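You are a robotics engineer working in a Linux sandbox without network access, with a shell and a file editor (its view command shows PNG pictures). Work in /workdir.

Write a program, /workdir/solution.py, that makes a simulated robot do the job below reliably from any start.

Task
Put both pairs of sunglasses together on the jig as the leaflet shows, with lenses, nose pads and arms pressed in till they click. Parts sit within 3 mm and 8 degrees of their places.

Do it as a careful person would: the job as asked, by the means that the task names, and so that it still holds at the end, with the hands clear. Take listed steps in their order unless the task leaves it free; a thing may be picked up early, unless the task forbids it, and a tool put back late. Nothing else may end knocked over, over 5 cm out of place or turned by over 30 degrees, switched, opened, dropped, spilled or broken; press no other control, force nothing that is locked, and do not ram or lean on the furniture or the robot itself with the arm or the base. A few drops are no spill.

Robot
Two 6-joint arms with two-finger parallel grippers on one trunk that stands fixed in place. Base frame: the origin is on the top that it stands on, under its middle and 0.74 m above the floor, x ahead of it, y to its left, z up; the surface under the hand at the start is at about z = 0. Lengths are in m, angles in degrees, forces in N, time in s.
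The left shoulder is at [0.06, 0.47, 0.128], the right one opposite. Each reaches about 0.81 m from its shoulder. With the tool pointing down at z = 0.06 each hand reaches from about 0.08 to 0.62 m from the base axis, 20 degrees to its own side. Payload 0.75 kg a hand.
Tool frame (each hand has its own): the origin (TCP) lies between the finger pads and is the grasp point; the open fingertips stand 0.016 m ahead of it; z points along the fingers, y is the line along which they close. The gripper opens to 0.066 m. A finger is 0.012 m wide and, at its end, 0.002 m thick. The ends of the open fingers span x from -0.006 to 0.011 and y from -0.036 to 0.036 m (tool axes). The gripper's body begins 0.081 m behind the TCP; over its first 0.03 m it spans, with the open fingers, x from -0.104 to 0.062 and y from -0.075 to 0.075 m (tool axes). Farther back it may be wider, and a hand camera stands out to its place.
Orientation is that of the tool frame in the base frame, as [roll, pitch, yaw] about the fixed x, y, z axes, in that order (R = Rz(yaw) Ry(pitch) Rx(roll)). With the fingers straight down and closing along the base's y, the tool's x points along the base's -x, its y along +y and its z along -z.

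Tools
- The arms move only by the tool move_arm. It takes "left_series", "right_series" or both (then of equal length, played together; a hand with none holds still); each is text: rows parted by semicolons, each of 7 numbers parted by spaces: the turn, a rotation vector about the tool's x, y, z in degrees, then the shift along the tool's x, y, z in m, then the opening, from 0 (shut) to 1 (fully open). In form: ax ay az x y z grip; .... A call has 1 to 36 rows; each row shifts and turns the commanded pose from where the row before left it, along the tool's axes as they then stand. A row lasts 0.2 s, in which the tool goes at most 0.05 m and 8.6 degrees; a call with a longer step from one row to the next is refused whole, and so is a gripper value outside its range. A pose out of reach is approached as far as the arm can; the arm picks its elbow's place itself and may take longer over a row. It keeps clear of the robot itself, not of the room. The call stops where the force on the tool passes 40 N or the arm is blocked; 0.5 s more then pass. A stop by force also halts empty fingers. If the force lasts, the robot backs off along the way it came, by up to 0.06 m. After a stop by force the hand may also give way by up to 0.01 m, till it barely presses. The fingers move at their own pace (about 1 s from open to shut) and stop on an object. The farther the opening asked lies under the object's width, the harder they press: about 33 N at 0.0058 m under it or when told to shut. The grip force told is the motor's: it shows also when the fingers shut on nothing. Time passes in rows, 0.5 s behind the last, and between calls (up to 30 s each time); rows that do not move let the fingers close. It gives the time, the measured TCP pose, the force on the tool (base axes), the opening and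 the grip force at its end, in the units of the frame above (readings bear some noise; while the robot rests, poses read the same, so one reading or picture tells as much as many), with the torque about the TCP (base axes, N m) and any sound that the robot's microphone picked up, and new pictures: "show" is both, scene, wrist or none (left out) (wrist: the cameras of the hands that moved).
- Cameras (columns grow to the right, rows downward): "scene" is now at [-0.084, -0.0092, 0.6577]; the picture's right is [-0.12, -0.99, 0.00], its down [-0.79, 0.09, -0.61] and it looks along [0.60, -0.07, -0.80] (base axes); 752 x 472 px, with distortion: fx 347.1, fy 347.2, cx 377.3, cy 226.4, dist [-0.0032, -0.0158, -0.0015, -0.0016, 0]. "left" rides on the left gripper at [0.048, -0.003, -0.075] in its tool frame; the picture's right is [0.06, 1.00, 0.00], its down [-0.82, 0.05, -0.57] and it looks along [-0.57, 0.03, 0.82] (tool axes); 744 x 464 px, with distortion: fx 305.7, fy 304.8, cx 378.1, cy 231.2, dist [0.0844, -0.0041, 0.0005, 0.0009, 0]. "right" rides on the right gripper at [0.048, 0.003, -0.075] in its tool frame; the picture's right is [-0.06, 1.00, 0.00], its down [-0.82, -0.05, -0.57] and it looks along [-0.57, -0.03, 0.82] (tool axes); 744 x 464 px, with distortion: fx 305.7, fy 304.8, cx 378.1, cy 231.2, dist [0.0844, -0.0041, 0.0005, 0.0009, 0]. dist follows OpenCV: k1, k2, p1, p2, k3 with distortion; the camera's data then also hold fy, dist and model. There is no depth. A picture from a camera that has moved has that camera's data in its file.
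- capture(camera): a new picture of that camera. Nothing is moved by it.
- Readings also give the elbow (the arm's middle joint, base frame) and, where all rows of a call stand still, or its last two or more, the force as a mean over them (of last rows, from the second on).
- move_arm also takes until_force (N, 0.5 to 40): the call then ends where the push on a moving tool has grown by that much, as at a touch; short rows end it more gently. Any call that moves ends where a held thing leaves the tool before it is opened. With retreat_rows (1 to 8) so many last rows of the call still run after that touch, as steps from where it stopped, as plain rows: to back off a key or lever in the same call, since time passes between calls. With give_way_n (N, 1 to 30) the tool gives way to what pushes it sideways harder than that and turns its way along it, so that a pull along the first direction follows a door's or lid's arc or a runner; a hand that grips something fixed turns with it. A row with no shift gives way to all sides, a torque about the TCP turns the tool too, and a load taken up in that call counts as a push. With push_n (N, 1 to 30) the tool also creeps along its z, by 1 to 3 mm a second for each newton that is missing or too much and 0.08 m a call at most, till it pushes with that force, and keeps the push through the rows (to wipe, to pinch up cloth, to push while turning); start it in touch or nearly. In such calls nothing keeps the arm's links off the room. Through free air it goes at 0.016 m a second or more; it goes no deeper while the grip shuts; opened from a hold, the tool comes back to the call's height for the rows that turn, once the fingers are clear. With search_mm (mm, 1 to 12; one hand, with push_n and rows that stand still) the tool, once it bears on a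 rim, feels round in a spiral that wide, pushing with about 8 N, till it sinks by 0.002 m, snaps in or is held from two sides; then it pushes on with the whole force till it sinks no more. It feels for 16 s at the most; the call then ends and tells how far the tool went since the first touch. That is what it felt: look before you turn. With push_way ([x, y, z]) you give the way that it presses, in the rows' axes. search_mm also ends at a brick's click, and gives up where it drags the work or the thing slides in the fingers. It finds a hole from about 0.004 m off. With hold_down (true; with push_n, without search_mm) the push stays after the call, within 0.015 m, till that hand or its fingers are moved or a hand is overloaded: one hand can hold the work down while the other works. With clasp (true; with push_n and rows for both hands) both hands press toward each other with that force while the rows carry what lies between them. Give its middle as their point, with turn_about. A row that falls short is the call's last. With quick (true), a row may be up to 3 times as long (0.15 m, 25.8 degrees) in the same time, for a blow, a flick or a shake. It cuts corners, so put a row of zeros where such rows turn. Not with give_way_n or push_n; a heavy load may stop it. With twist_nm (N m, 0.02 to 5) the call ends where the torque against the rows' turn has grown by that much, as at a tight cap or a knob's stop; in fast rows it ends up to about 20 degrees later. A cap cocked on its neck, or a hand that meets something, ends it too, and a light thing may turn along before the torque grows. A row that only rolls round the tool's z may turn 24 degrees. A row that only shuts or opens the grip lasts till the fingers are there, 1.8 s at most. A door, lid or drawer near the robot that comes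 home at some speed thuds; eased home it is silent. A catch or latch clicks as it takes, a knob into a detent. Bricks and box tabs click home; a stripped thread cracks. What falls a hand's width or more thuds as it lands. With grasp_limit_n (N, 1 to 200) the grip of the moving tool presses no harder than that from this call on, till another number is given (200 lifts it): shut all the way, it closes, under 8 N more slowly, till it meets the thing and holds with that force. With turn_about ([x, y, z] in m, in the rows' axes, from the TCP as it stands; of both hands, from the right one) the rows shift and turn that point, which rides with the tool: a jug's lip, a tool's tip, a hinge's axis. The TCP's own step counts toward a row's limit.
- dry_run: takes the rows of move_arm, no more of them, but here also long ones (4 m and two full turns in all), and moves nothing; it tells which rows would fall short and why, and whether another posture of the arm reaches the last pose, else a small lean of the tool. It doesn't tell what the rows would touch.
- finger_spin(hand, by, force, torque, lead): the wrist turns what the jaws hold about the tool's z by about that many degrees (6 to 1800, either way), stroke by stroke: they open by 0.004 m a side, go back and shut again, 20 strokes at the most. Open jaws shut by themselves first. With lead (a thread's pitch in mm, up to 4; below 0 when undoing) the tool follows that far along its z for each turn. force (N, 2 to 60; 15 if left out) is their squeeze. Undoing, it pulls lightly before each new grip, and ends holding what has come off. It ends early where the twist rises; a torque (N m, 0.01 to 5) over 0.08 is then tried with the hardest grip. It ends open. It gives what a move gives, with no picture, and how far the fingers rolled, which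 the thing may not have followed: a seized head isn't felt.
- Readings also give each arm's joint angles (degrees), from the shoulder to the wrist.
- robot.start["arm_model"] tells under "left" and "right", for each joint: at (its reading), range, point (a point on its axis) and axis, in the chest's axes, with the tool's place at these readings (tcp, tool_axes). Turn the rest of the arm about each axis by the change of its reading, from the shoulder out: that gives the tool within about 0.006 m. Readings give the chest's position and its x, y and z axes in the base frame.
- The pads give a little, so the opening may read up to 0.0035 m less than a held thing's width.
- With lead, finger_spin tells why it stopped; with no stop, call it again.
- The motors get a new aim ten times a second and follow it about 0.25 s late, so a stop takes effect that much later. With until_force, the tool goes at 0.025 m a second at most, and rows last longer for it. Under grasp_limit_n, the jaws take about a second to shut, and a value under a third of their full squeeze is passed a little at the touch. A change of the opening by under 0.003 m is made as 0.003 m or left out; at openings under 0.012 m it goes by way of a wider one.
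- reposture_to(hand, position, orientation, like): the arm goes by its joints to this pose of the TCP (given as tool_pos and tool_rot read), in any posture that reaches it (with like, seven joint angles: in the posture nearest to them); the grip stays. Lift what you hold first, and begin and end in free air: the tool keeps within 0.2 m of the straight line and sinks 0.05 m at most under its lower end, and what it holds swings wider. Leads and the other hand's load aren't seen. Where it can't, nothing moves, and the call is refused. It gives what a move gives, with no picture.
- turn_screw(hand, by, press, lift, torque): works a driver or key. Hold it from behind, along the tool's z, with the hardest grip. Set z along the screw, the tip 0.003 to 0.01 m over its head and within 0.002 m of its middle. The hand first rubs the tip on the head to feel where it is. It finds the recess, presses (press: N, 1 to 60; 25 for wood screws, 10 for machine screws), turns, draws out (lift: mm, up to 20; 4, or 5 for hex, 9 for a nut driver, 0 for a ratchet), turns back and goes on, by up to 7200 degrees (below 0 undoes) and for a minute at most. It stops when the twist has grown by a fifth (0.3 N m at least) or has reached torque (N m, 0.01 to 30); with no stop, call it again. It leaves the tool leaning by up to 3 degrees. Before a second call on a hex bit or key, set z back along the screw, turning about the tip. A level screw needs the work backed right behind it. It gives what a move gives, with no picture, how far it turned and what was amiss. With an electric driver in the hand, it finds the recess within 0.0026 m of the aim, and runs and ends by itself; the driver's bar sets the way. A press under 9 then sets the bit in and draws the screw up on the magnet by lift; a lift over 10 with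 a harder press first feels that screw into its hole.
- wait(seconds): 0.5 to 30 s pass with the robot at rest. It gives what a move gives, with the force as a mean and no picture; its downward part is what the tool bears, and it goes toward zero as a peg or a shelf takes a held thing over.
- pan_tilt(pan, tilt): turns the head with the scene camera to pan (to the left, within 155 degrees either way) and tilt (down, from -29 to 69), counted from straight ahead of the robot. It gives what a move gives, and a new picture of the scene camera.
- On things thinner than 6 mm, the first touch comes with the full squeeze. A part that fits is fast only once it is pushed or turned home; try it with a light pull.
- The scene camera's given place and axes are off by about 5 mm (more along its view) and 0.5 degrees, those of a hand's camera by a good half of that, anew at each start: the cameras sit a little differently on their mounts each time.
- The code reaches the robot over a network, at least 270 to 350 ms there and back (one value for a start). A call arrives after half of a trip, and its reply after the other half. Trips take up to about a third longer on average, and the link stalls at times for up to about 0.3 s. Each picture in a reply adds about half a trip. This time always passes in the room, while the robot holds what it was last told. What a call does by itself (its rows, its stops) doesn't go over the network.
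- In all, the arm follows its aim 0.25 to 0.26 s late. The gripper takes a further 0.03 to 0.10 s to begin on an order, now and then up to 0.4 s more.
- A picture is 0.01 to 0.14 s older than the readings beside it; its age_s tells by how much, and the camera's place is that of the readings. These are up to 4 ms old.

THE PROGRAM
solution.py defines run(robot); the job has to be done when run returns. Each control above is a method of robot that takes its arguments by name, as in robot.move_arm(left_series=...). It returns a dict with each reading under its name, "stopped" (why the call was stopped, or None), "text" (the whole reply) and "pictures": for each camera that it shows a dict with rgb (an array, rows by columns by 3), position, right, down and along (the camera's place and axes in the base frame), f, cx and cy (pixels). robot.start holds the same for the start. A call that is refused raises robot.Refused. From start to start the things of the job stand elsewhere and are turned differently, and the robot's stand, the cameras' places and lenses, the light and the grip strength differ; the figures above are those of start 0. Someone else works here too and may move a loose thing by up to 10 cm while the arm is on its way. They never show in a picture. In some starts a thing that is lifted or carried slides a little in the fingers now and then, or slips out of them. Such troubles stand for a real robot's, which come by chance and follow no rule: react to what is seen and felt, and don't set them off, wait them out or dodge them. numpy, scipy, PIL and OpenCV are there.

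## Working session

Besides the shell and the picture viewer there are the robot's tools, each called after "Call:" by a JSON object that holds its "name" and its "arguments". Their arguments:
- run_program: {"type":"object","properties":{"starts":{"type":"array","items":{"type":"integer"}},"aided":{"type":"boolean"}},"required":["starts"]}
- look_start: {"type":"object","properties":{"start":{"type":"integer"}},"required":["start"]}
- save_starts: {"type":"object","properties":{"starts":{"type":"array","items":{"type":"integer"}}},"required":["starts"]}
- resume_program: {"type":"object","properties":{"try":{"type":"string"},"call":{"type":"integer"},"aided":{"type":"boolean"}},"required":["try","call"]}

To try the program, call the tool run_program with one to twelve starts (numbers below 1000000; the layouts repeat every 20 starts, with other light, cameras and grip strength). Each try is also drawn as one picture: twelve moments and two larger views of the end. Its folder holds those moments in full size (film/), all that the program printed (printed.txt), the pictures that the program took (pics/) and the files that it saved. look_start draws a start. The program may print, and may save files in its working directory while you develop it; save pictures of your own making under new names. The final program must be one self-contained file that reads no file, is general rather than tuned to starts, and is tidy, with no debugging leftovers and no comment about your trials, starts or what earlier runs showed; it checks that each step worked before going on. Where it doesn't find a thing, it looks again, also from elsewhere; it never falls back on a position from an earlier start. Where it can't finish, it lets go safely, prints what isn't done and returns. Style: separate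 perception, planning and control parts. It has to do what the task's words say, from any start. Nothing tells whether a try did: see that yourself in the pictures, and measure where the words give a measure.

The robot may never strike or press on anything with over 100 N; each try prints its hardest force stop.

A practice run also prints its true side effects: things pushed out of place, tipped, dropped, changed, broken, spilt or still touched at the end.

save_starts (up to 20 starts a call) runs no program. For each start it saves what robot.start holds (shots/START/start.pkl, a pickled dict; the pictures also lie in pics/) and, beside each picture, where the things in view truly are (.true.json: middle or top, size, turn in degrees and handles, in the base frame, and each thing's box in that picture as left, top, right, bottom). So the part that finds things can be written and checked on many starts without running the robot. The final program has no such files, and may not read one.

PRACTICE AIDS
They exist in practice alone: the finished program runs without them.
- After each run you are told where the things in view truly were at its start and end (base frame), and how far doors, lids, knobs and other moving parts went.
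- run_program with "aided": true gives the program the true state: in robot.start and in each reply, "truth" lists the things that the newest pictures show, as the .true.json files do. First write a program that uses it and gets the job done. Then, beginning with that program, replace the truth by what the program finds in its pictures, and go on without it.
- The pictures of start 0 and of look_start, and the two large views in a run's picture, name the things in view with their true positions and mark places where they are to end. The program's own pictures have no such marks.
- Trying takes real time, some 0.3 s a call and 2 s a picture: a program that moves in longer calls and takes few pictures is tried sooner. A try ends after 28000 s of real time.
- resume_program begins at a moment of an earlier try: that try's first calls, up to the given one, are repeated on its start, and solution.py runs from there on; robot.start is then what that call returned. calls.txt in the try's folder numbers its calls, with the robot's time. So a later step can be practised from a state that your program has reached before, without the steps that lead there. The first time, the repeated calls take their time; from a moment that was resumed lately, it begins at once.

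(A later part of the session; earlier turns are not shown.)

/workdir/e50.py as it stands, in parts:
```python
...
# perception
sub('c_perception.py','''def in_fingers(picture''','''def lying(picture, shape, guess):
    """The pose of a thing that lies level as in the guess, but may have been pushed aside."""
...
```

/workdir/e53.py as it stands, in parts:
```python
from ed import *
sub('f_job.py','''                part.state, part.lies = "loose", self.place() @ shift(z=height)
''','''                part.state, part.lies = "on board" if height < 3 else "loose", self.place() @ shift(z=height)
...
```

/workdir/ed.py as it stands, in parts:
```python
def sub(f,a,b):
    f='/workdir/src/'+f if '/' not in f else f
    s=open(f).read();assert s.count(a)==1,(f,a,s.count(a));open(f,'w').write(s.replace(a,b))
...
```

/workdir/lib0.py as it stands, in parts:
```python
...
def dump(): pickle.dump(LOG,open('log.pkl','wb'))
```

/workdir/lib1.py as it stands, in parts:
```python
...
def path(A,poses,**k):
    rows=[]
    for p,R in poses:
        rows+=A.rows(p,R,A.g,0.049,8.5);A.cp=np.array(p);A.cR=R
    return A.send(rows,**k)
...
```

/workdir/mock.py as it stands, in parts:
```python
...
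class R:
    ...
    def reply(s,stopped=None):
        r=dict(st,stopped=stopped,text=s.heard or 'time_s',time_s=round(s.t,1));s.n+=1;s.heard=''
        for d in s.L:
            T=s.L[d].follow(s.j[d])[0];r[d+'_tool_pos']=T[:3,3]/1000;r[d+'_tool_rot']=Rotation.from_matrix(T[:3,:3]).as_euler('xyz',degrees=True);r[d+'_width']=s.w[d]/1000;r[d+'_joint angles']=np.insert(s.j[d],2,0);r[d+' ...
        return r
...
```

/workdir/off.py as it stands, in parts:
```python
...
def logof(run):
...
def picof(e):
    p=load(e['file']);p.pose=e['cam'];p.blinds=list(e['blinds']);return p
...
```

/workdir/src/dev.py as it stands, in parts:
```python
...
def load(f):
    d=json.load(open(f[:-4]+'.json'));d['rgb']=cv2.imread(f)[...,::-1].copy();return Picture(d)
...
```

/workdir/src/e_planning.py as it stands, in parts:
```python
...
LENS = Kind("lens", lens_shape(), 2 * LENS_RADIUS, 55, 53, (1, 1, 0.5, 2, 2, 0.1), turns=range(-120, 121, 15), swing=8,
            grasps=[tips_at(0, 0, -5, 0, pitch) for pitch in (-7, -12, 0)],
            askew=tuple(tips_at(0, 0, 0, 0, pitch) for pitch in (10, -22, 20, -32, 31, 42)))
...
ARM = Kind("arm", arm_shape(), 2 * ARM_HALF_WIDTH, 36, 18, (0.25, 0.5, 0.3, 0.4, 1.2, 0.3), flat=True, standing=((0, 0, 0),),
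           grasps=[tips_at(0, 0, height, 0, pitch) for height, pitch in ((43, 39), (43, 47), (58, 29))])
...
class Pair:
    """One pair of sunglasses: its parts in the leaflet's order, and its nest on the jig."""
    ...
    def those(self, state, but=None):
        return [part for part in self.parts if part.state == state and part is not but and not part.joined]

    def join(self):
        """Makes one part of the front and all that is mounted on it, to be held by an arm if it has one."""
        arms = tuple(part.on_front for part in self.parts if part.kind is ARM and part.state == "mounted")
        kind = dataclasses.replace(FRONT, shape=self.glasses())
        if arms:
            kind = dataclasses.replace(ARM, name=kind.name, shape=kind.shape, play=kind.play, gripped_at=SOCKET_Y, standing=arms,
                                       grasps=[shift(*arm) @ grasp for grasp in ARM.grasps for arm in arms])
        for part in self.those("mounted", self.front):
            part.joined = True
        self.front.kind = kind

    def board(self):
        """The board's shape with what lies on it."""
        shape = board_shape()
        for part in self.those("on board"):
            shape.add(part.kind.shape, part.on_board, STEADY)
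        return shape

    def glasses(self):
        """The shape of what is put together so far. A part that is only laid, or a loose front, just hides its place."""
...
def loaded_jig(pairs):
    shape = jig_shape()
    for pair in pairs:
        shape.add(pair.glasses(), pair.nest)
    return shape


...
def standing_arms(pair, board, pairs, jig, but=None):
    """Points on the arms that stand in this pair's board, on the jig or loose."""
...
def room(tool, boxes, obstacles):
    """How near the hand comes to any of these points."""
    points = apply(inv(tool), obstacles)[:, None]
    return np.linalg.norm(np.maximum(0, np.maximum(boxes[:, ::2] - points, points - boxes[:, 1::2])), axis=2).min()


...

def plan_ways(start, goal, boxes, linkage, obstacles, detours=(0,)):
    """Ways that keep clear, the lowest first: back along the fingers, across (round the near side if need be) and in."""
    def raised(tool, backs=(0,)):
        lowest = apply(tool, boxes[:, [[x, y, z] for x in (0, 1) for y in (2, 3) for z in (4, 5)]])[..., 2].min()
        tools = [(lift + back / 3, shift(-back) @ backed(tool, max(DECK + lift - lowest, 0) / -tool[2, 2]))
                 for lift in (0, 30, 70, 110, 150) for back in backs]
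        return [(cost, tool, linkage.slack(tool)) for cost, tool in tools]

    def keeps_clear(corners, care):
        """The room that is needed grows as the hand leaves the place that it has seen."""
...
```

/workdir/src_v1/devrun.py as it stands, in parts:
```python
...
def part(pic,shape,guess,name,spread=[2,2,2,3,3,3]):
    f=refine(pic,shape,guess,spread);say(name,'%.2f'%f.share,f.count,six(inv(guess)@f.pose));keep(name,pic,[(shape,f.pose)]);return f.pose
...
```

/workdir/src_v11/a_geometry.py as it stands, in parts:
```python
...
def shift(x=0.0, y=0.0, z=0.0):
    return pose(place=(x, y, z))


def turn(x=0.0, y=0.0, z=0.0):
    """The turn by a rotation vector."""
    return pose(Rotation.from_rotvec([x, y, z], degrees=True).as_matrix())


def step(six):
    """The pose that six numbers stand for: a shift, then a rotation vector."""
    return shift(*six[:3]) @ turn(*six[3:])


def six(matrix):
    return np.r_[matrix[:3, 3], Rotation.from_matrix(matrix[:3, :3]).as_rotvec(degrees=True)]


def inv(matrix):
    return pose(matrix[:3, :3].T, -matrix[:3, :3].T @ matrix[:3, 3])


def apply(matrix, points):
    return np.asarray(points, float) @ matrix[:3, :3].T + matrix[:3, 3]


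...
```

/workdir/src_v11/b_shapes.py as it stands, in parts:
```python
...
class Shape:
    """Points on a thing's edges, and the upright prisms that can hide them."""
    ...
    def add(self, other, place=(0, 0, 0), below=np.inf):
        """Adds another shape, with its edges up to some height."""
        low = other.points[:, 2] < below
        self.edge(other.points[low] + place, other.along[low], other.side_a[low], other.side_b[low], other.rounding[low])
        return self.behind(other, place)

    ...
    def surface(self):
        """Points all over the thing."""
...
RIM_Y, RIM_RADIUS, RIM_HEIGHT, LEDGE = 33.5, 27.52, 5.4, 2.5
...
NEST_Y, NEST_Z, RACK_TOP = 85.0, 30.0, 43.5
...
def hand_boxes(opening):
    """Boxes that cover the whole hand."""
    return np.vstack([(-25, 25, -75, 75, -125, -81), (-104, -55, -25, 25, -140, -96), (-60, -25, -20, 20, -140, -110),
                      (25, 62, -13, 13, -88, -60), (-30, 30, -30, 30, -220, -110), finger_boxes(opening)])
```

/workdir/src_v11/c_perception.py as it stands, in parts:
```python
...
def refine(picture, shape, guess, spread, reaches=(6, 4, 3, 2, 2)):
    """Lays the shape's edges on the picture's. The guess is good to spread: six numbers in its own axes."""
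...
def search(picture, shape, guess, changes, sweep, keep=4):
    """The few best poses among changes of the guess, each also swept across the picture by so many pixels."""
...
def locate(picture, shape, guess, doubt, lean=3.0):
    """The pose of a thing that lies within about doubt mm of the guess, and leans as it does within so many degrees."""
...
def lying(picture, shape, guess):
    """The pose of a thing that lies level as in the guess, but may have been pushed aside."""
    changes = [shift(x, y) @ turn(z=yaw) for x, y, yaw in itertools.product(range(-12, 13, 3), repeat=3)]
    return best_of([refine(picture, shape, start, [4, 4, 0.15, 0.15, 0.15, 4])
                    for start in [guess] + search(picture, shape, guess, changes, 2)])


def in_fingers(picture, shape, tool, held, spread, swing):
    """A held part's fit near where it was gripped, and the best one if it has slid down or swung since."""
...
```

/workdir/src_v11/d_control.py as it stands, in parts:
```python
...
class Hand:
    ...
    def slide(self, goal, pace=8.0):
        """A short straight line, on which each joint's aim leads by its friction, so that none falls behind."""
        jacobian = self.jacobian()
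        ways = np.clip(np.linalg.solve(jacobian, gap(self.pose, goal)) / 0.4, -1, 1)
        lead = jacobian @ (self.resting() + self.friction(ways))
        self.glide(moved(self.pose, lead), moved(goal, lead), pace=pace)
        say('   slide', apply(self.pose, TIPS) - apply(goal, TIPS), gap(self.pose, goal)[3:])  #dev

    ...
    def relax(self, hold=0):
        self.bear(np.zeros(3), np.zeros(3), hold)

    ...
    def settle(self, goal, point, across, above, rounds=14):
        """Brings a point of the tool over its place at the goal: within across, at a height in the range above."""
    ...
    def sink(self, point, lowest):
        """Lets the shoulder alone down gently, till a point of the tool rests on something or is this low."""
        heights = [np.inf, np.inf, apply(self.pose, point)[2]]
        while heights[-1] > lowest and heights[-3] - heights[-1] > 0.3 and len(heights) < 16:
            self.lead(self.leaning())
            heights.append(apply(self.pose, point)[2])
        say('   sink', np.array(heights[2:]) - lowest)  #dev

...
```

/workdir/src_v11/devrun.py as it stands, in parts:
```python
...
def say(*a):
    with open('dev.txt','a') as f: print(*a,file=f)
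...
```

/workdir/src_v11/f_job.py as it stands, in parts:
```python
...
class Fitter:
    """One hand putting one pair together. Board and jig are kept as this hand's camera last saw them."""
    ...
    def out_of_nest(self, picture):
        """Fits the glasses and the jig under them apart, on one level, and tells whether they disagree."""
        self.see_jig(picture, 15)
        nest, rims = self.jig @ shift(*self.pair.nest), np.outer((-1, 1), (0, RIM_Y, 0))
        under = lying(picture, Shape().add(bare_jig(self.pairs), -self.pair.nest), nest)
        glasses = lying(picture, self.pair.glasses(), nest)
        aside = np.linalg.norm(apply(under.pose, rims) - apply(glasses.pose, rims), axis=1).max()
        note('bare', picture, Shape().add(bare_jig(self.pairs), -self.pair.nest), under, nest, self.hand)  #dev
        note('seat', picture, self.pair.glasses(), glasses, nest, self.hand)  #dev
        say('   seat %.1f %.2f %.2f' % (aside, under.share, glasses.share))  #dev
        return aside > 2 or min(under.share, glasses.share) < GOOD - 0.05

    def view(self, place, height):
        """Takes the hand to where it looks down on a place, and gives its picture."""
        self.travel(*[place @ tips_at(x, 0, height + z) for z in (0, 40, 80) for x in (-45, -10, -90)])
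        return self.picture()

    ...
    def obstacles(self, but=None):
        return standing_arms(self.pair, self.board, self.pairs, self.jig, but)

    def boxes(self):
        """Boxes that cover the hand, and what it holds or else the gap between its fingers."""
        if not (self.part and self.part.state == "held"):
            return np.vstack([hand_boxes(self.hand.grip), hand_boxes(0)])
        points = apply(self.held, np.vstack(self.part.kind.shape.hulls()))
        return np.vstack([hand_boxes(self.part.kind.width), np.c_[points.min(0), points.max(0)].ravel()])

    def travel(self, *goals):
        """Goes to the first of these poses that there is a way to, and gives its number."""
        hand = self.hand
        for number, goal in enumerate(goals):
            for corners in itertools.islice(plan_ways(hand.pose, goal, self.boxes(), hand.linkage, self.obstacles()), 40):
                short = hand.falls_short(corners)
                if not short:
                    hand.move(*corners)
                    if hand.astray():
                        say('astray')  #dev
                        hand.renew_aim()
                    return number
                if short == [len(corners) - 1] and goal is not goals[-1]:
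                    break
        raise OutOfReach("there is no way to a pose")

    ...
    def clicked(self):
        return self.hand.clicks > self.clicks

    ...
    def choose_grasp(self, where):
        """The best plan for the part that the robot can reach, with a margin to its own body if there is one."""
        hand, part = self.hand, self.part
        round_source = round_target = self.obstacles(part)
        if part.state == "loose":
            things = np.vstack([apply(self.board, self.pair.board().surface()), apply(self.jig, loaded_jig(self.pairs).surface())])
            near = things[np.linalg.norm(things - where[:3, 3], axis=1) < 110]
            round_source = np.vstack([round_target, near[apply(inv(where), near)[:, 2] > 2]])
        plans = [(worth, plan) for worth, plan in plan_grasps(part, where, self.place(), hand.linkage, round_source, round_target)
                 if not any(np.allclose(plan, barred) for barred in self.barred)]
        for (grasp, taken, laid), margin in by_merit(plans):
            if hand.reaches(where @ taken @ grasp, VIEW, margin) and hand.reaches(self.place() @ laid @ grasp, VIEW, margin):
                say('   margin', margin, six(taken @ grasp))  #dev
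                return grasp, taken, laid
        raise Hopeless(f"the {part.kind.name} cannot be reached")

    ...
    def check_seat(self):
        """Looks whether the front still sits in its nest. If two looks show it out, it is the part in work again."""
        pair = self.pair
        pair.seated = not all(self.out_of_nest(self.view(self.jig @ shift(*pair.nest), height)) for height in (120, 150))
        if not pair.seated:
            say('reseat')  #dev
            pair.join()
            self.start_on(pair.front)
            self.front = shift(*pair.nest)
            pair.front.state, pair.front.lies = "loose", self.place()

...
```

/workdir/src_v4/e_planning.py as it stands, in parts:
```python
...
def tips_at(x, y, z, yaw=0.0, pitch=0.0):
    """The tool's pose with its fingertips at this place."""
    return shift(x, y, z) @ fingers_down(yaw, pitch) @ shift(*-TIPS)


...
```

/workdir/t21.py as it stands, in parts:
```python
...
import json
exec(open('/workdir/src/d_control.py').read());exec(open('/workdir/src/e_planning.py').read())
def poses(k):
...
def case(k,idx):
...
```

```bash
cd /workdir && for f in runs/05[0-4]*/dev.txt; do awk -v f=$f '/^==/{h=$2" "$3" "$NF} /^reseat/{r=1;printf "\n%s %s:", f, h} r&&/margin/{printf " M%s/%s", $4,$5} r&&/^   ->/{printf " %s", $2} r&&/^(coral|tort)/{printf " <%s>", substr($0,index($0,":")+2,22)} /^==/{r=0}' $f; done | cut -c6-250
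```

```text
050_start124/dev.txt tortoiseshell lens 251.7: mounted
050_start124/dev.txt tortoiseshell nose 417.8: mounted
050_start124/dev.txt tortoiseshell nose 417.8: mounted
050_start124/dev.txt tortoiseshell nose 417.8: mounted
050_start124/dev.txt tortoiseshell nose 417.8: mounted
050_start124/dev.txt tortoiseshell nose 417.8: mounted
050_start124/dev.txt coral arm 1969.6: mounted
050_start141/dev.txt coral arm 1861.7: mounted
050_start148/dev.txt coral arm 1785.4: mounted
050_start148/dev.txt coral arm 1964.4: <the jig is not where i>
051_start141/dev.txt coral arm 1591.9: laid loose M4.44/65.55 <the front is not where> loose M4.44/65.55 <the front is not where> loose M4.44/65.55 <the front is not where> loose M4.44/65.55 <the front is not where> loose M4.44/65.55 <the front 
051_start141/dev.txt tortoiseshell front 1131.9: laid loose M6.4/-65.55 <the front is not where> loose M6.4/-65.55 <the front is not where> loose M6.4/-65.55 <the front is not where> loose M6.4/-65.55 <the front is not where> loose M6.4/-65.55 <
051_start146/dev.txt coral arm 1829.0: laid loose M4.44/65.55 <the front is not where> loose M4.44/65.55 held laid loose M4.44/65.55 held laid loose M4.44/65.55 <the front is not where> loose M4.44/65.55 held laid loose M4.44/65.55 held laid loo
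051_start148/dev.txt coral arm 2056.6: laid loose M4.44/65.55 held laid mounted
051_start152/dev.txt coral arm 1405.0: laid loose M4.44/65.55 <the front is not where> loose M4.44/65.55 <the front is not where> loose M4.44/65.55 held laid loose M4.44/65.55 held laid loose M4.44/65.55 held laid loose M4.44/65.55 held laid loo
051_start152/dev.txt tortoiseshell front 1016.7: laid <the jig is not where i> loose M6.4/-65.55 <the front is not where> loose M6.4/-65.55 <the front is not where> loose M6.4/-65.55 <the front is not where> loose M6.4/-65.55 <the front is not w
051_start155/dev.txt coral arm 1419.1: laid loose M6.4/65.55 <the front is not where> loose M6.4/65.55 <the front is not where> loose M6.4/65.55 <the front is not where> loose M6.4/65.55 <the front is not where> loose M6.4/65.55 <the front is no
051_start155/dev.txt tortoiseshell front 974.6: laid mounted
052_start209/dev.txt tortoiseshell arm 446.0: laid loose M4.44/-65.55 held laid mounted
053_start211/dev.txt coral arm 1437.7: laid mounted
053_start214/dev.txt tortoiseshell arm 591.2: laid loose M6.4/65.55 <the front is not where> <there is no way to a p> M6.4/65.55 <the front is not where> <there is no way to a p> M6.4/65.55 <the front is not where>
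054_start228/dev.txt coral arm 1302.5: loose M6.4/-65.55 held <the jig is not where i> <there is no way to a p> <there is no way to a p> <the jig is not where i> <there is no way to a p>
054_start228/dev.txt tortoiseshell front 788.5: loose M6.4/-65.55 held mounted
```

```bash
cd /workdir && cat > e55.py <<'E'
from ed import *
sub('c_perception.py',"for start in [guess] + search(picture, shape, guess, changes, 2)])\n\n\ndef in_fingers","for start in [guess] + search(picture, shape, guess, changes, 0)])\n\n\ndef in_fingers")
sub('e_planning.py','''"""Makes one part of the front and all that is mounted on it, to be held by an arm if it has one."""''','''"""Makes one part of the front and all that is mounted on it, to be held by its inner arm if it has one."""''')
sub('e_planning.py',"grasps=[shift(*arm) @ grasp for grasp in ARM.grasps for arm in arms])","grasps=[shift(*arms[0]) @ grasp for grasp in ARM.grasps])")
sub('e_planning.py','''def plan_ways(start, goal, boxes, linkage, obstacles, detours=(0,)):
    """Ways that keep clear, the lowest first: back along the fingers, across (round the near side if need be) and in."""''','''def plan_ways(start, goal, boxes, linkage, obstacles, detours):
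    """Ways that keep clear, the lowest first: back along the fingers, across (round the near side if need be) and in.

    The way across may begin nearer to the robot, by any of the detours.
    """''')
f='f_job.py'
sub(f,"aside = np.linalg.norm(apply(under.pose, rims) - apply(glasses.pose, rims), axis=1).max()","aside = np.hypot(*(apply(inv(under.pose) @ glasses.pose, rims) - rims)[:, :2].T).max()")
sub(f,'''        self.travel(*[place @ tips_at(x, 0, height + z) for z in (0, 40, 80) for x in (-45, -10, -90)])
''','''        tools = [place @ tips_at(x, 0, height + z) for z in (0, 40, 80) for x in (-45, -10, -90)]
        self.travel(*sorted(tools, key=lambda tool: room(tool, self.boxes(), self.obstacles()) < 8))
''')
sub(f,'''        hand = self.hand
        for number, goal in enumerate(goals):
            for corners in itertools.islice(plan_ways(hand.pose, goal, self.boxes(), hand.linkage, self.obstacles()), 40):
''','''        hand = self.hand
        detours = (0, 50, 90) if self.part.kind is LENS and self.part.state == "held" else (0,)
        for number, goal in enumerate(goals):
            ways = plan_ways(hand.pose, goal, self.boxes(), hand.linkage, self.obstacles(), detours)
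            for corners in itertools.islice(ways, 40 * len(detours)):
''')
sub(f,'''            things = np.vstack([apply(self.board, self.pair.board().surface()), apply(self.jig, loaded_jig(self.pairs).surface())])
''','''            things = [(self.board, self.pair.board()), (self.jig, loaded_jig(self.pairs))]
            things += [(other.lies, other.kind.shape) for other in self.pair.those("loose", part)]
            things = np.vstack([apply(place, shape.surface()) for place, shape in things])
''')
E
PYTHONPATH=/workdir python e55.py; cat > t23.py <<'E'
from off import *
exec(open('/workdir/src/d_control.py').read());exec(open('/workdir/src/e_planning.py').read())
rims=np.outer((-1,1),(0,RIM_Y,0));out=[]
for run in sorted(os.path.basename(d) for d in glob.glob('runs/054*'))[int(sys.argv[1])::2]:
    L=logof(run)
    for a,b in zip(L,L[1:]):
        if a['name']=='bare' and a['file']:
            p=picof(a);U=lying(p,a['shape'],a['guess']);G=lying(p,b['shape'],b['guess'])
            f=lambda u,g:np.hypot(*(apply(inv(u)@g,rims)-rims)[:,:2].T).max()
            out.append((run[-3:],a['n'],f(a['pose'],b['pose']),f(U.pose,G.pose),U.share,G.share))
A=np.array([o[2:] for o in out]);print(len(A),np.percentile(A,[0,10,50,90,100],axis=0).round(2))
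for o in out:
    if max(o[2:4])>1.4 or min(o[4:])<.65: print(o[:2],np.round(o[2:],2))
E
python t23.py 0 > o0.txt & python t23.py 1 > o1.txt; wait; cat o0.txt o1.txt
cat > t.py <<'E'
from t21 import *
for k in (0,4,8):
  for idx in (6,7,10,11):
    c=case(k,idx);board,jig=c['board'],c['jig']
    bx=np.vstack([hand_boxes(36),hand_boxes(0)])
    pairs=[Pair("tortoiseshell","green","orange",1),Pair("coral","blue","white",-1)];parts=pairs[0].parts+pairs[1].parts
    for p in parts[:idx+1]:p.state='mounted'
    ob=standing_arms(pairs[1],board,pairs,jig)
    print(k,idx,[round(room(jig@shift(*pairs[1].nest)@tips_at(x,0,120),bx,ob)) for x in(-45,-10,-90)],[round(room(jig@shift(y=-85)@tips_at(x,0,130),bx,ob)) for x in(-45,-10,-90)],[round(room(board@tips_at(x,0,190),bx,ob)) for x in(-45,-10,-90)])
E
python t.py
```

```text
69 [[ 0.22  0.18  0.18  0.18]
 [ 0.4   0.42  0.76  0.72]
 [ 0.83  0.84  0.87  0.76]
 [ 1.42  1.23  0.92  0.81]
 [15.73 19.46  0.94  0.89]]
('222', 116) [1.41 1.25 0.83 0.75]
('224', 42) [ 0.61 19.46  0.18  0.18]
('224', 96) [2.68 2.54 0.69 0.74]
('224', 97) [0.77 1.42 0.77 0.79]
('228', 137) [1.77 1.06 0.92 0.78]
('228', 138) [1.8  0.94 0.74 0.81]
('228', 151) [5.87 5.08 0.86 0.25]
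('228', 152) [15.73 15.15  0.46  0.72]
('230', 111) [1.53 1.17 0.82 0.81]
('230', 146) [1.45 1.19 0.85 0.78]
66 [[0.2  0.02 0.72 0.72]
 [0.37 0.39 0.85 0.73]
 [0.7  0.71 0.9  0.76]
 [1.08 1.02 0.94 0.81]
 [1.27 4.24 0.96 0.83]]
('231', 133) [0.27 4.24 0.72 0.75]
0 6 [66, 65, 85] [61, 61, 77] [87, 59, 128]
0 7 [66, 65, 85] [61, 61, 77] [87, 59, 128]
0 10 [30, 28, 62] [26, 24, 56] [87, 59, 128]
0 11 [30, 28, 62] [26, 24, 56] [149, 145, 164]
4 6 [66, 65, 85] [61, 61, 77] [87, 59, 128]
4 7 [66, 65, 85] [61, 61, 77] [87, 59, 128]
4 10 [30, 28, 62] [26, 24, 56] [87, 59, 128]
4 11 [30, 28, 62] [26, 24, 56] [154, 169, 145]
8 6 [66, 65, 85] [61, 61, 77] [87, 59, 128]
8 7 [66, 65, 85] [61, 61, 77] [87, 59, 128]
8 10 [30, 28, 62] [26, 24, 56] [87, 59, 128]
8 11 [30, 28, 62] [26, 24, 56] [167, 152, 193]
```

```bash
cd /workdir && cat > t24.py <<'E'
from off import *
exec(open('/workdir/src/d_control.py').read());exec(open('/workdir/src/e_planning.py').read())
part=int(sys.argv[1]);out=[]
def S(d):
    s=Shape();s.__dict__.update({k:(list(v) if k=='prisms' else v) for k,v in d.items()});return s
def cands(p,shape,guess):
    changes=[shift(x,y)@turn(z=yaw) for x,y,yaw in itertools.product(range(-12,13,3),repeat=3)]
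    return [(six(inv(guess)@f.pose),f.share,f.count) for f in [refine(p,shape,s,[4,4,.15,.15,.15,4]) for s in [guess]+search(p,shape,guess,changes,0)]]
for e in pickle.load(open('seat.pkl','rb'))[part::2]:
    p=picof(e);g,b=S(e['glasses']),S(e['bare']);nest=shift(0,e['side']*NEST_Y,NEST_Z)
    if e['joint']: J=e['jig']
    else:
        joint=S(e['bare']);pr=list(joint.prisms);joint.add(g,nest[:3,3]);joint.prisms=pr;J=locate(p,joint,e['jig'],15,2.25).pose
    N=J@nest;t=e['truth'];seated=t['tilt']==0 and t['foot_top_z'][0]<.0305
    out.append((e['run'],e['n'],seated,t['tilt'],cands(p,Shape().add(b,-nest[:3,3]),N),cands(p,g,N)))
for run in sorted(os.path.basename(d) for d in glob.glob('runs/054*'))[part::2]:
    L=logof(run)
    for a,b in zip(L,L[1:]):
        if a['name']=='bare' and a['file']:
            p=picof(a);out.append((run,a['n'],not(run[-3:]=='228' and a['n'] in(151,152)),0,cands(p,a['shape'],a['guess']),cands(p,b['shape'],b['guess'])))
pickle.dump(out,open(f'seat_c{part}.pkl','wb'))
E
python t24.py 0 & python t24.py 1; wait; cat > t25.py <<'E'
from off import *
O=sorted(pickle.load(open('seat_c0.pkl','rb'))+pickle.load(open('seat_c1.pkl','rb')),key=lambda o:o[:2])
rims=np.outer((-1,1),(0,RIM_Y,0))
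def meas(o,bias):
    pick=lambda C:max([(c[1]*c[2]*(bias if i==0 else 1),i) for i,c in enumerate(C)])[1]
    u,g=o[4][pick(o[4])],o[5][pick(o[5])]
    return np.hypot(*(apply(inv(step(u[0]))@step(g[0]),rims)-rims)[:,:2].T).max(),min(u[1],g[1])
for bias in (1,1.05,1.1,1.2,1.3):
  for thr in (2,2.5):
    M=np.array([meas(o,bias) for o in O]);al=(M[:,0]>thr)|(M[:,1]<.55);s=np.array([o[2] for o in O]);flat=np.array([o[3]==0 for o in O])
    print(bias,thr,'FP',(al&s).sum(),'/',s.sum(),[o[0][:3]+o[0][-3:]+':%d'%o[1] for o,a in zip(O,al&s) if a],'TP flat',(al&~s&flat).sum(),(~s&flat).sum(),'tilted',(al&~s&~flat).sum(),(~s&~flat).sum())
E
python t25.py
```

```text
1 2 FP 8 / 385 ['051141:188', '051152:228', '051155:190', '052201:133', '053214:103', '054224:42', '054224:96', '054231:133'] TP flat 8 11 tilted 26 30
1 2.5 FP 7 / 385 ['051141:188', '051152:228', '051155:190', '053214:103', '054224:42', '054224:96', '054231:133'] TP flat 7 11 tilted 23 30
1.05 2 FP 8 / 385 ['051141:188', '051152:228', '051155:190', '052201:133', '053214:103', '054224:42', '054224:96', '054231:133'] TP flat 8 11 tilted 26 30
1.05 2.5 FP 7 / 385 ['051141:188', '051152:228', '051155:190', '053214:103', '054224:42', '054224:96', '054231:133'] TP flat 7 11 tilted 23 30
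1.1 2 FP 8 / 385 ['051141:188', '051152:228', '051155:190', '052201:133', '053214:103', '054224:42', '054224:96', '054231:133'] TP flat 8 11 tilted 26 30
1.1 2.5 FP 7 / 385 ['051141:188', '051152:228', '051155:190', '053214:103', '054224:42', '054224:96', '054231:133'] TP flat 7 11 tilted 22 30
1.2 2 FP 7 / 385 ['051141:188', '051152:228', '051155:190', '052201:133', '053214:103', '054224:42', '054224:96'] TP flat 7 11 tilted 26 30
1.2 2.5 FP 6 / 385 ['051141:188', '051152:228', '051155:190', '053214:103', '054224:42', '054224:96'] TP flat 6 11 tilted 22 30
1.3 2 FP 8 / 385 ['051141:188', '051152:228', '051152:229', '051155:190', '052201:133', '053214:103', '054224:42', '054224:96'] TP flat 6 11 tilted 24 30
1.3 2.5 FP 7 / 385 ['051141:188', '051152:228', '051152:229', '051155:190', '053214:103', '054224:42', '054224:96'] TP flat 5 11 tilted 20 30
```

```bash
cd /workdir && cat > e56.py <<'E'
from ed import *
f='f_job.py'
sub(f,'''If two looks show it out, it is the part in work again."""
        pair = self.pair
        pair.seated = not all(self.out_of_nest(self.view(self.jig @ shift(*pair.nest), height)) for height in (120, 150))
''','''If three looks show it out, it is the part in work again."""
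        pair, out = self.pair, []
        for y, height in ((0, 120), (0, 150), (25, 150), (-25, 150)):
            out.append(self.out_of_nest(self.view(self.jig @ shift(*pair.nest) @ shift(y=y), height)))
            if not out[0] or out.count(False) == 2 or out.count(True) == 3:
                break
        pair.seated = out.count(True) < 3
''')
E
PYTHONPATH=/workdir python e56.py; cat > src/exp.py <<'E'

_let=Fitter.let_go
def _rng(s): return np.random.default_rng(int(abs(s.hand.robot.start['left_tool_pos'][0]*1e4)+s.hand.reply['time_s']))
def _way(s):
    r=_rng(s);a=r.uniform(0,6.28);return r.uniform(4,7)*np.array([np.cos(a),np.sin(a),0])
def let(s,back):
    if s.part.kind is ARM and s.clicked() and s.part in (s.pairs[0].parts[4],s.pairs[0].parts[5],s.pairs[1].parts[4],s.pairs[1].parts[5]):
        w=_way(s);say('PERTURB',w);h=s.hand;h.relax();p=h.pose
        h.slide(shift(z=5)@p,pace=2);h.slide(shift(*w)@shift(z=5)@p,pace=2);h.settle(shift(*w)@shift(z=4)@p,s.held[:3,3],0.7,(-1,1));h.sink(s.held[:3,3],apply(p,s.held[:3,3])[2]+2)
    _let(s,back)
Fitter.let_go=let
E
sh mk.sh exp.py; python mock.py 4 | tail -2; python mock.py 9 0.03 1 | tail -2
```

```text
Both pairs are put together.
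calls 475 time 914
Both pairs are put together.
calls 491 time 926
```

Call:
{"name": "run_program", "arguments": {"starts": [200,201,204,205,206,208,209,211], "aided": true}}

```text
start 200: the program ran to its end; ended at 1724 s after 851 calls; force stops 0; side effects: tortoise arm1 is still touched; picture: runs/055_start200/film.png
truly, at the start (base frame, m): tortoiseshell sunglasses front middle [0.232, 0.282, 0.026], turned -88.0 degrees; coral sunglasses front middle [0.239, -0.307, 0.026], turned -98.0 degrees; green lens middle [0.293, 0.334, 0.023], turned -88.0 degrees; green lens middle [0.297, 0.234, 0.023], turned -88.0 degrees; orange nose pad middle [0.294, 0.284, 0.025], turned -88.0 degrees; tortoiseshell sunglasses arm middle [0.338, 0.32, 0.08], turned -88.0 degrees; tortoiseshell sunglasses arm middle [0.34, 0.25, 0.08], turned -88.0 degrees; blue lens middle [0.308, -0.267, 0.023], turned -98.0 degrees; blue lens middle [0.294, -0.366, 0.023], turned -98.0 degrees; white nose pad middle [0.301, -0.316, 0.025], turned -98.0 degrees; coral sunglasses arm middle [0.35, -0.288, 0.08], turned -98.0 degrees; sunglasses jig middle [0.35, 0.0, 0.018], turned -90.0 degrees; leaflet middle [0.556, -0.084, 0.133], turned -85.0 degrees; tortoiseshell parts board middle [0.287, 0.283, 0.022], turned -88.0 degrees; coral parts board middle [0.293, -0.315, 0.022], turned -98.0 degrees
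truly, at the end (base frame, m): tortoiseshell sunglasses front middle [0.349, 0.086, 0.036], turned -90.0 degrees; coral sunglasses front middle [0.347, -0.091, 0.04], turned -97.0 degrees; green lens middle [0.349, 0.119, 0.034], turned 78.0 degrees; green lens middle [0.349, 0.052, 0.034], turned 103.0 degrees; orange nose pad middle [0.355, 0.086, 0.041], turned -90.0 degrees; tortoiseshell sunglasses arm middle [0.333, 0.317, 0.08], turned -90.0 degrees; tortoiseshell sunglasses arm middle [0.269, 0.436, 0.252], turned -90.0 degrees; blue lens middle [0.351, -0.058, 0.039], turned 71.0 degrees; blue lens middle [0.343, -0.125, 0.039], turned 95.0 degrees; white nose pad middle [0.353, -0.092, 0.045], turned -96.0 degrees; coral sunglasses arm middle [0.362, -0.027, 0.107], turned -95.0 degrees; coral sunglasses arm middle [0.347, -0.157, 0.108], turned -94.0 degrees; coral parts board middle [0.291, -0.318, 0.022], turned -100.0 degrees; tortoiseshell parts board middle [0.281, 0.282, 0.022], turned -90.0 degrees; succulent middle [0.65, 0.5, 0.053], turned -75.0 degrees
The tortoiseshell pair: the arm could not be fitted.
The coral pair: the arm could not be fitted.
Not done: a tortoiseshell arm is not fitted; a tortoiseshell arm is not fitted; the tortoiseshell pair was not seen to sit in its nest; the coral pair was not seen to sit in its nest.

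start 201: the program ran to its end; ended at 1595 s after 789 calls; force stops 0; side effects: none; picture: runs/055_start201/film.png
truly, at the start (base frame, m): tortoiseshell sunglasses front middle [0.191, 0.323, 0.026], turned -90.0 degrees; coral sunglasses front middle [0.206, -0.249, 0.026], turned -102.0 degrees; green lens middle [0.253, 0.374, 0.023], turned -90.0 degrees; green lens middle [0.254, 0.274, 0.023], turned -90.0 degrees; orange nose pad middle [0.253, 0.324, 0.025], turned -90.0 degrees; tortoiseshell sunglasses arm middle [0.298, 0.359, 0.08], turned -90.0 degrees; tortoiseshell sunglasses arm middle [0.298, 0.289, 0.08], turned -90.0 degrees; blue lens middle [0.278, -0.213, 0.023], turned -102.0 degrees; blue lens middle [0.257, -0.311, 0.023], turned -102.0 degrees; white nose pad middle [0.267, -0.262, 0.025], turned -102.0 degrees; coral sunglasses arm middle [0.318, -0.237, 0.08], turned -102.0 degrees; coral sunglasses arm middle [0.303, -0.306, 0.08], turned -102.0 degrees; coral parts board middle [0.26, -0.26, 0.022], turned -102.0 degrees; tortoiseshell parts board middle [0.246, 0.324, 0.022], turned -90.0 degrees; camera middle [0.66, -0.42, 0.044], turned -75.0 degrees
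truly, at the end (base frame, m): tortoiseshell sunglasses front middle [0.35, 0.135, 0.036], turned -89.0 degrees; coral sunglasses front middle [0.35, -0.036, 0.036], turned -91.0 degrees; green lens middle [0.35, 0.169, 0.034], turned 79.0 degrees; green lens middle [0.351, 0.102, 0.034], turned 103.0 degrees; orange nose pad middle [0.356, 0.136, 0.041], turned -89.0 degrees; tortoiseshell sunglasses arm middle [0.351, 0.201, 0.103], turned -89.0 degrees; tortoiseshell sunglasses arm middle [0.353, 0.07, 0.103], turned -89.0 degrees; blue lens middle [0.351, -0.002, 0.034], turned 69.0 degrees; blue lens middle [0.349, -0.069, 0.034], turned 130.0 degrees; white nose pad middle [0.355, -0.036, 0.041], turned -92.0 degrees; coral sunglasses arm middle [0.353, 0.03, 0.103], turned -90.0 degrees; coral sunglasses arm middle [0.35, -0.101, 0.103], turned -90.0 degrees; tortoiseshell parts board middle [0.243, 0.324, 0.022], turned -89.0 degrees; coral parts board middle [0.259, -0.261, 0.022], turned -103.0 degrees
Both pairs are put together.

start 204: the program ran to its end; ended at 1932 s after 990 calls; force stops 1, the hardest at 40 N; side effects: tortoise arm0 is still touched; picture: runs/055_start204/film.png
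truly, at the start (base frame, m): tortoiseshell sunglasses front middle [0.104, 0.225, 0.026], turned -89.0 degrees; coral sunglasses front middle [0.258, -0.427, 0.026], turned -86.0 degrees; green lens middle [0.166, 0.276, 0.023], turned -89.0 degrees; green lens middle [0.168, 0.176, 0.023], turned -89.0 degrees; orange nose pad middle [0.166, 0.226, 0.025], turned -89.0 degrees; tortoiseshell sunglasses arm middle [0.211, 0.261, 0.08], turned -89.0 degrees; tortoiseshell sunglasses arm middle [0.211, 0.191, 0.08], turned -89.0 degrees; blue lens middle [0.317, -0.373, 0.023], turned -86.0 degrees; blue lens middle [0.324, -0.472, 0.023], turned -86.0 degrees; white nose pad middle [0.32, -0.423, 0.025], turned -86.0 degrees; coral sunglasses arm middle [0.362, -0.384, 0.08], turned -86.0 degrees; coral sunglasses arm middle [0.367, -0.454, 0.08], turned -86.0 degrees; leaflet middle [0.469, -0.03, 0.133], turned -78.0 degrees; sunglasses jig middle [0.2, -0.1, 0.018], turned -90.0 degrees; tortoiseshell parts board middle [0.159, 0.225, 0.022], turned -89.0 degrees; coral parts board middle [0.313, -0.423, 0.022], turned -86.0 degrees
truly, at the end (base frame, m): tortoiseshell sunglasses front middle [0.197, -0.014, 0.037], turned -93.0 degrees; coral sunglasses front middle [0.222, -0.188, 0.035], turned -88.0 degrees; green lens middle [0.199, 0.019, 0.036], turned 75.0 degrees; green lens middle [0.196, -0.048, 0.036], turned 100.0 degrees; orange nose pad middle [0.202, -0.014, 0.043], turned -93.0 degrees; tortoiseshell sunglasses arm middle [0.283, 0.434, 0.256], turned -88.0 degrees; tortoiseshell sunglasses arm middle [0.192, -0.079, 0.106], turned -92.0 degrees; blue lens middle [0.22, -0.154, 0.034], turned 80.0 degrees; blue lens middle [0.222, -0.221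, 0.034], turned 131.0 degrees; white nose pad middle [0.229, -0.187, 0.037], turned -89.0 degrees; coral sunglasses arm middle [0.25, -0.122, 0.096], turned -87.0 degrees; coral sunglasses arm middle [0.278, -0.456, 0.012], turned -84.0 degrees; coral parts board middle [0.31, -0.422, 0.022], turned -85.0 degrees; succulent middle [0.5, 0.4, 0.053], turned -75.0 degrees; tortoiseshell parts board middle [0.157, 0.226, 0.022], turned -89.0 degrees; camera middle [0.51, -0.57, 0.044], turned -75.0 degrees
The tortoiseshell pair: the arm could not be fitted.
The coral pair: the arm could not be fitted.
The coral pair: the arm could not be fitted.
Not done: a tortoiseshell arm is not fitted; a coral arm is not fitted; the tortoiseshell pair was not seen to sit in its nest; the coral pair was not seen to sit in its nest.

start 205: the program ran to its end; ended at 1951 s after 954 calls; force stops 0; side effects: none; picture: runs/055_start205/film.png
truly, at the start (base frame, m): tortoiseshell sunglasses front middle [0.311, 0.253, 0.026], turned -72.0 degrees; coral sunglasses front middle [0.21, -0.344, 0.026], turned -99.0 degrees; green lens middle [0.355, 0.321, 0.023], turned -72.0 degrees; green lens middle [0.386, 0.226, 0.023], turned -72.0 degrees; orange nose pad middle [0.37, 0.273, 0.025], turned -72.0 degrees; tortoiseshell sunglasses arm middle [0.402, 0.32, 0.08], turned -72.0 degrees; tortoiseshell sunglasses arm middle [0.424, 0.254, 0.08], turned -72.0 degrees; blue lens middle [0.28, -0.304, 0.023], turned -99.0 degrees; blue lens middle [0.264, -0.403, 0.023], turned -99.0 degrees; white nose pad middle [0.271, -0.354, 0.025], turned -99.0 degrees; coral sunglasses arm middle [0.321, -0.326, 0.08], turned -99.0 degrees; coral sunglasses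 arm middle [0.31, -0.395, 0.08], turned -99.0 degrees; sunglasses jig middle [0.35, -0.05, 0.018], turned -90.0 degrees; tortoiseshell parts board middle [0.363, 0.271, 0.022], turned -72.0 degrees; leaflet middle [0.596, -0.147, 0.133], turned -93.0 degrees; coral parts board middle [0.264, -0.352, 0.022], turned -99.0 degrees
truly, at the end (base frame, m): tortoiseshell sunglasses front middle [0.35, 0.035, 0.036], turned -89.0 degrees; coral sunglasses front middle [0.35, -0.134, 0.036], turned -89.0 degrees; green lens middle [0.35, 0.069, 0.034], turned 78.0 degrees; green lens middle [0.351, 0.002, 0.034], turned 104.0 degrees; orange nose pad middle [0.356, 0.035, 0.041], turned -89.0 degrees; tortoiseshell sunglasses arm middle [0.35, 0.101, 0.103], turned -90.0 degrees; tortoiseshell sunglasses arm middle [0.353, -0.03, 0.103], turned -90.0 degrees; blue lens middle [0.35, -0.101, 0.034], turned 78.0 degrees; blue lens middle [0.35, -0.168, 0.034], turned 133.0 degrees; white nose pad middle [0.356, -0.134, 0.041], turned -88.0 degrees; coral sunglasses arm middle [0.351, -0.068, 0.103], turned -90.0 degrees; coral sunglasses arm middle [0.352, -0.2, 0.103], turned -90.0 degrees; coral parts board middle [0.262, -0.354, 0.022], turned -100.0 degrees; tortoiseshell parts board middle [0.363, 0.271, 0.022], turned -71.0 degrees; succulent middle [0.65, 0.45, 0.053], turned -75.0 degrees
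Both pairs are put together.

start 206: the program ran to its end; ended at 2556 s after 1211 calls; force stops 0; side effects: none; picture: runs/055_start206/film.png
truly, at the start (base frame, m): tortoiseshell sunglasses front middle [0.31, 0.257, 0.026], turned -98.0 degrees; coral sunglasses front middle [0.321, -0.46, 0.026], turned -66.0 degrees; green lens middle [0.38, 0.297, 0.023], turned -98.0 degrees; green lens middle [0.365, 0.198, 0.023], turned -98.0 degrees; orange nose pad middle [0.372, 0.248, 0.025], turned -98.0 degrees; tortoiseshell sunglasses arm middle [0.421, 0.276, 0.08], turned -98.0 degrees; tortoiseshell sunglasses arm middle [0.411, 0.207, 0.08], turned -98.0 degrees; blue lens middle [0.358, -0.388, 0.023], turned -66.0 degrees; blue lens middle [0.399, -0.48, 0.023], turned -66.0 degrees; white nose pad middle [0.378, -0.434, 0.025], turned -66.0 degrees; coral sunglasses arm middle [0.405, -0.384, 0.08], turned -66.0 degrees; coral sunglasses arm middle [0.433, -0.448, 0.08], turned -66.0 degrees; sunglasses jig middle [0.35, -0.1, 0.018], turned -90.0 degrees; tortoiseshell parts board middle [0.365, 0.249, 0.022], turned -98.0 degrees; leaflet middle [0.635, 0.02, 0.133], turned -84.0 degrees; coral parts board middle [0.372, -0.437, 0.022], turned -66.0 degrees
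truly, at the end (base frame, m): tortoiseshell sunglasses front middle [0.31, 0.256, 0.026], turned -99.0 degrees; coral sunglasses front middle [0.412, -0.181, 0.018], turned -90.0 degrees; green lens middle [0.315, 0.289, 0.024], turned 40.0 degrees; green lens middle [0.305, 0.222, 0.024], turned 93.0 degrees; orange nose pad middle [0.316, 0.255, 0.031], turned -98.0 degrees; tortoiseshell sunglasses arm middle [0.322, 0.32, 0.093], turned -98.0 degrees; tortoiseshell sunglasses arm middle [0.302, 0.19, 0.093], turned -98.0 degrees; blue lens middle [0.412, -0.148, 0.017], turned 79.0 degrees; blue lens middle [0.412, -0.215, 0.017], turned 129.0 degrees; white nose pad middle [0.42, -0.181, 0.02], turned -89.0 degrees; coral sunglasses arm middle [0.445, -0.116, 0.077], turned -89.0 degrees; coral sunglasses arm middle [0.433, -0.448, 0.08], turned -66.0 degrees; coral parts board middle [0.371, -0.438, 0.022], turned -66.0 degrees; tortoiseshell parts board middle [0.364, 0.249, 0.022], turned -98.0 degrees; sunglasses jig middle [0.35, -0.1, 0.018], turned -90.0 degrees; succulent middle [0.65, 0.4, 0.053], turned -75.0 degrees
The coral pair: the front could not be fitted.
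The tortoiseshell pair: the front could not be fitted.
Not done: a tortoiseshell front is not fitted; a coral arm is not fitted; the tortoiseshell pair was not seen to sit in its nest; the coral pair was not seen to sit in its nest.

start 208: the program ran to its end; ended at 2615 s after 1257 calls; force stops 0; side effects: none; picture: runs/055_start208/film.png
truly, at the start (base frame, m): tortoiseshell sunglasses front middle [0.34, 0.211, 0.026], turned -52.0 degrees; coral sunglasses front middle [0.208, -0.409, 0.026], turned -97.0 degrees; green lens middle [0.359, 0.289, 0.023], turned -52.0 degrees; green lens middle [0.421, 0.211, 0.023], turned -52.0 degrees; orange nose pad middle [0.39, 0.25, 0.025], turned -52.0 degrees; tortoiseshell sunglasses arm middle [0.403, 0.305, 0.08], turned -52.0 degrees; tortoiseshell sunglasses arm middle [0.446, 0.249, 0.08], turned -52.0 degrees; blue lens middle [0.276, -0.367, 0.023], turned -97.0 degrees; blue lens middle [0.264, -0.466, 0.023], turned -97.0 degrees; white nose pad middle [0.27, -0.417, 0.025], turned -97.0 degrees; coral sunglasses arm middle [0.318, -0.387, 0.08], turned -97.0 degrees; coral sunglasses arm middle [0.31, -0.457, 0.08], turned -97.0 degrees; sunglasses jig middle [0.35, -0.1, 0.018], turned -90.0 degrees; tortoiseshell parts board middle [0.384, 0.245, 0.022], turned -52.0 degrees; leaflet middle [0.543, -0.132, 0.133], turned -91.0 degrees; succulent middle [0.65, 0.4, 0.053], turned -75.0 degrees
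truly, at the end (base frame, m): tortoiseshell sunglasses front middle [0.36, -0.017, 0.037], turned -90.0 degrees; coral sunglasses front middle [0.361, -0.186, 0.037], turned -91.0 degrees; green lens middle [0.36, 0.017, 0.036], turned -119.0 degrees; green lens middle [0.36, -0.05, 0.036], turned 102.0 degrees; orange nose pad middle [0.366, -0.017, 0.041], turned -90.0 degrees; tortoiseshell sunglasses arm middle [0.372, 0.049, 0.104], turned -90.0 degrees; tortoiseshell sunglasses arm middle [0.372, -0.082, 0.104], turned -90.0 degrees; blue lens middle [0.362, -0.152, 0.036], turned 77.0 degrees; blue lens middle [0.361, -0.219, 0.036], turned 130.0 degrees; white nose pad middle [0.367, -0.186, 0.041], turned -90.0 degrees; coral sunglasses arm middle [0.374, -0.12, 0.103], turned -91.0 degrees; coral sunglasses arm middle [0.311, -0.457, 0.08], turned -97.0 degrees; coral parts board middle [0.264, -0.416, 0.022], turned -97.0 degrees; tortoiseshell parts board middle [0.383, 0.245, 0.022], turned -52.0 degrees; sunglasses jig middle [0.35, -0.1, 0.018], turned -90.0 degrees; succulent middle [0.65, 0.4, 0.053], turned -75.0 degrees
The tortoiseshell pair: the arm could not be fitted.
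The tortoiseshell pair: the arm could not be fitted.
The coral pair: the front could not be fitted.
Not done: a coral front is not fitted; a coral arm is not fitted; the tortoiseshell pair was not seen to sit in its nest; the coral pair was not seen to sit in its nest.

start 209: the program ran to its end; ended at 2446 s after 1167 calls; force stops 0; side effects: none; picture: runs/055_start209/film.png
truly, at the start (base frame, m): tortoiseshell sunglasses front middle [0.132, 0.188, 0.026], turned -88.0 degrees; coral sunglasses front middle [0.27, -0.431, 0.026], turned -70.0 degrees; green lens middle [0.194, 0.24, 0.023], turned -88.0 degrees; green lens middle [0.197, 0.14, 0.023], turned -88.0 degrees; orange nose pad middle [0.195, 0.19, 0.025], turned -88.0 degrees; tortoiseshell sunglasses arm middle [0.238, 0.227, 0.08], turned -88.0 degrees; tortoiseshell sunglasses arm middle [0.241, 0.157, 0.08], turned -88.0 degrees; blue lens middle [0.312, -0.362, 0.023], turned -70.0 degrees; blue lens middle [0.347, -0.456, 0.023], turned -70.0 degrees; white nose pad middle [0.329, -0.409, 0.025], turned -70.0 degrees; coral sunglasses arm middle [0.359, -0.361, 0.08], turned -70.0 degrees; coral sunglasses arm middle [0.383, -0.427, 0.08], turned -70.0 degrees; sunglasses jig middle [0.3, -0.1, 0.018], turned -90.0 degrees; tortoiseshell parts board middle [0.187, 0.19, 0.022], turned -88.0 degrees; leaflet middle [0.588, -0.098, 0.133], turned -96.0 degrees; coral parts board middle [0.322, -0.412, 0.022], turned -70.0 degrees
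truly, at the end (base frame, m): tortoiseshell sunglasses front middle [0.356, -0.011, 0.044], turned -88.0 degrees; coral sunglasses front middle [0.323, -0.18, 0.034], turned -90.0 degrees; green lens middle [0.354, 0.022, 0.045], turned 101.0 degrees; green lens middle [0.356, -0.045, 0.045], turned 88.0 degrees; orange nose pad middle [0.359, -0.011, 0.038], turned -88.0 degrees; tortoiseshell sunglasses arm middle [0.418, 0.056, 0.023], turned -88.0 degrees; tortoiseshell sunglasses arm middle [0.422, -0.075, 0.023], turned -88.0 degrees; blue lens middle [0.323, -0.147, 0.033], turned 78.0 degrees; blue lens middle [0.323, -0.214, 0.033], turned 130.0 degrees; white nose pad middle [0.33, -0.18, 0.037], turned -90.0 degrees; coral sunglasses arm middle [0.352, -0.115, 0.096], turned -90.0 degrees; coral sunglasses arm middle [0.382, -0.425, 0.08], turned -69.0 degrees; coral parts board middle [0.321, -0.411, 0.022], turned -69.0 degrees; tortoiseshell parts board middle [0.186, 0.191, 0.022], turned -87.0 degrees; succulent middle [0.6, 0.4, 0.053], turned -75.0 degrees; sunglasses jig middle [0.3, -0.1, 0.018], turned -90.0 degrees
The coral pair: the front cannot be reached.
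The tortoiseshell pair: the front could not be fitted.
Not done: a coral front is not fitted; a coral arm is not fitted; the tortoiseshell pair was not seen to sit in its nest; the coral pair was not seen to sit in its nest.

start 211: the program ran to its end; ended at 3724 s after 1885 calls; force stops 0; side effects: none; picture: runs/055_start211/film.png
truly, at the start (base frame, m): tortoiseshell sunglasses front middle [0.31, 0.445, 0.026], turned -122.0 degrees; coral sunglasses front middle [0.173, -0.23, 0.026], turned -79.0 degrees; green lens middle [0.39, 0.455, 0.023], turned -122.0 degrees; green lens middle [0.337, 0.37, 0.023], turned -122.0 degrees; orange nose pad middle [0.363, 0.413, 0.025], turned -122.0 degrees; tortoiseshell sunglasses arm middle [0.419, 0.419, 0.08], turned -122.0 degrees; tortoiseshell sunglasses arm middle [0.382, 0.359, 0.08], turned -122.0 degrees; blue lens middle [0.225, -0.169, 0.023], turned -79.0 degrees; blue lens middle [0.245, -0.267, 0.023], turned -79.0 degrees; white nose pad middle [0.235, -0.218, 0.025], turned -79.0 degrees; coral sunglasses arm middle [0.271, -0.175, 0.08], turned -79.0 degrees; coral sunglasses arm middle [0.285, -0.243, 0.08], turned -79.0 degrees; tortoiseshell parts board middle [0.357, 0.417, 0.022], turned -122.0 degrees; camera middle [0.66, -0.37, 0.044], turned -75.0 degrees; coral parts board middle [0.227, -0.219, 0.022], turned -79.0 degrees; sunglasses jig middle [0.35, 0.1, 0.018], turned -90.0 degrees
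truly, at the end (base frame, m): tortoiseshell sunglasses front middle [0.356, 0.185, 0.037], turned -89.0 degrees; coral sunglasses front middle [0.376, 0.015, 0.033], turned -90.0 degrees; green lens middle [0.355, 0.219, 0.036], turned 79.0 degrees; green lens middle [0.356, 0.152, 0.036], turned 103.0 degrees; orange nose pad middle [0.362, 0.186, 0.042], turned -89.0 degrees; tortoiseshell sunglasses arm middle [0.364, 0.251, 0.104], turned -89.0 degrees; tortoiseshell sunglasses arm middle [0.366, 0.12, 0.104], turned -88.0 degrees; blue lens middle [0.375, 0.049, 0.032], turned 64.0 degrees; blue lens middle [0.375, -0.018, 0.032], turned -49.0 degrees; white nose pad middle [0.382, 0.015, 0.036], turned -90.0 degrees; coral sunglasses arm middle [0.269, -0.176, 0.106], turned -78.0 degrees; coral sunglasses arm middle [0.303, -0.239, 0.105], turned -78.0 degrees; tortoiseshell parts board middle [0.357, 0.416, 0.022], turned -122.0 degrees; coral parts board middle [0.225, -0.219, 0.022], turned -78.0 degrees; sunglasses jig middle [0.35, 0.1, 0.018], turned -90.0 degrees
The coral pair: the lens could not be fitted.
The coral pair: the lens could not be fitted.
The coral pair: the arm could not be fitted.
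The coral pair: the arm could not be fitted.
Not done: a coral arm is not fitted; a coral arm is not fitted; the coral pair was not seen to sit in its nest.
```

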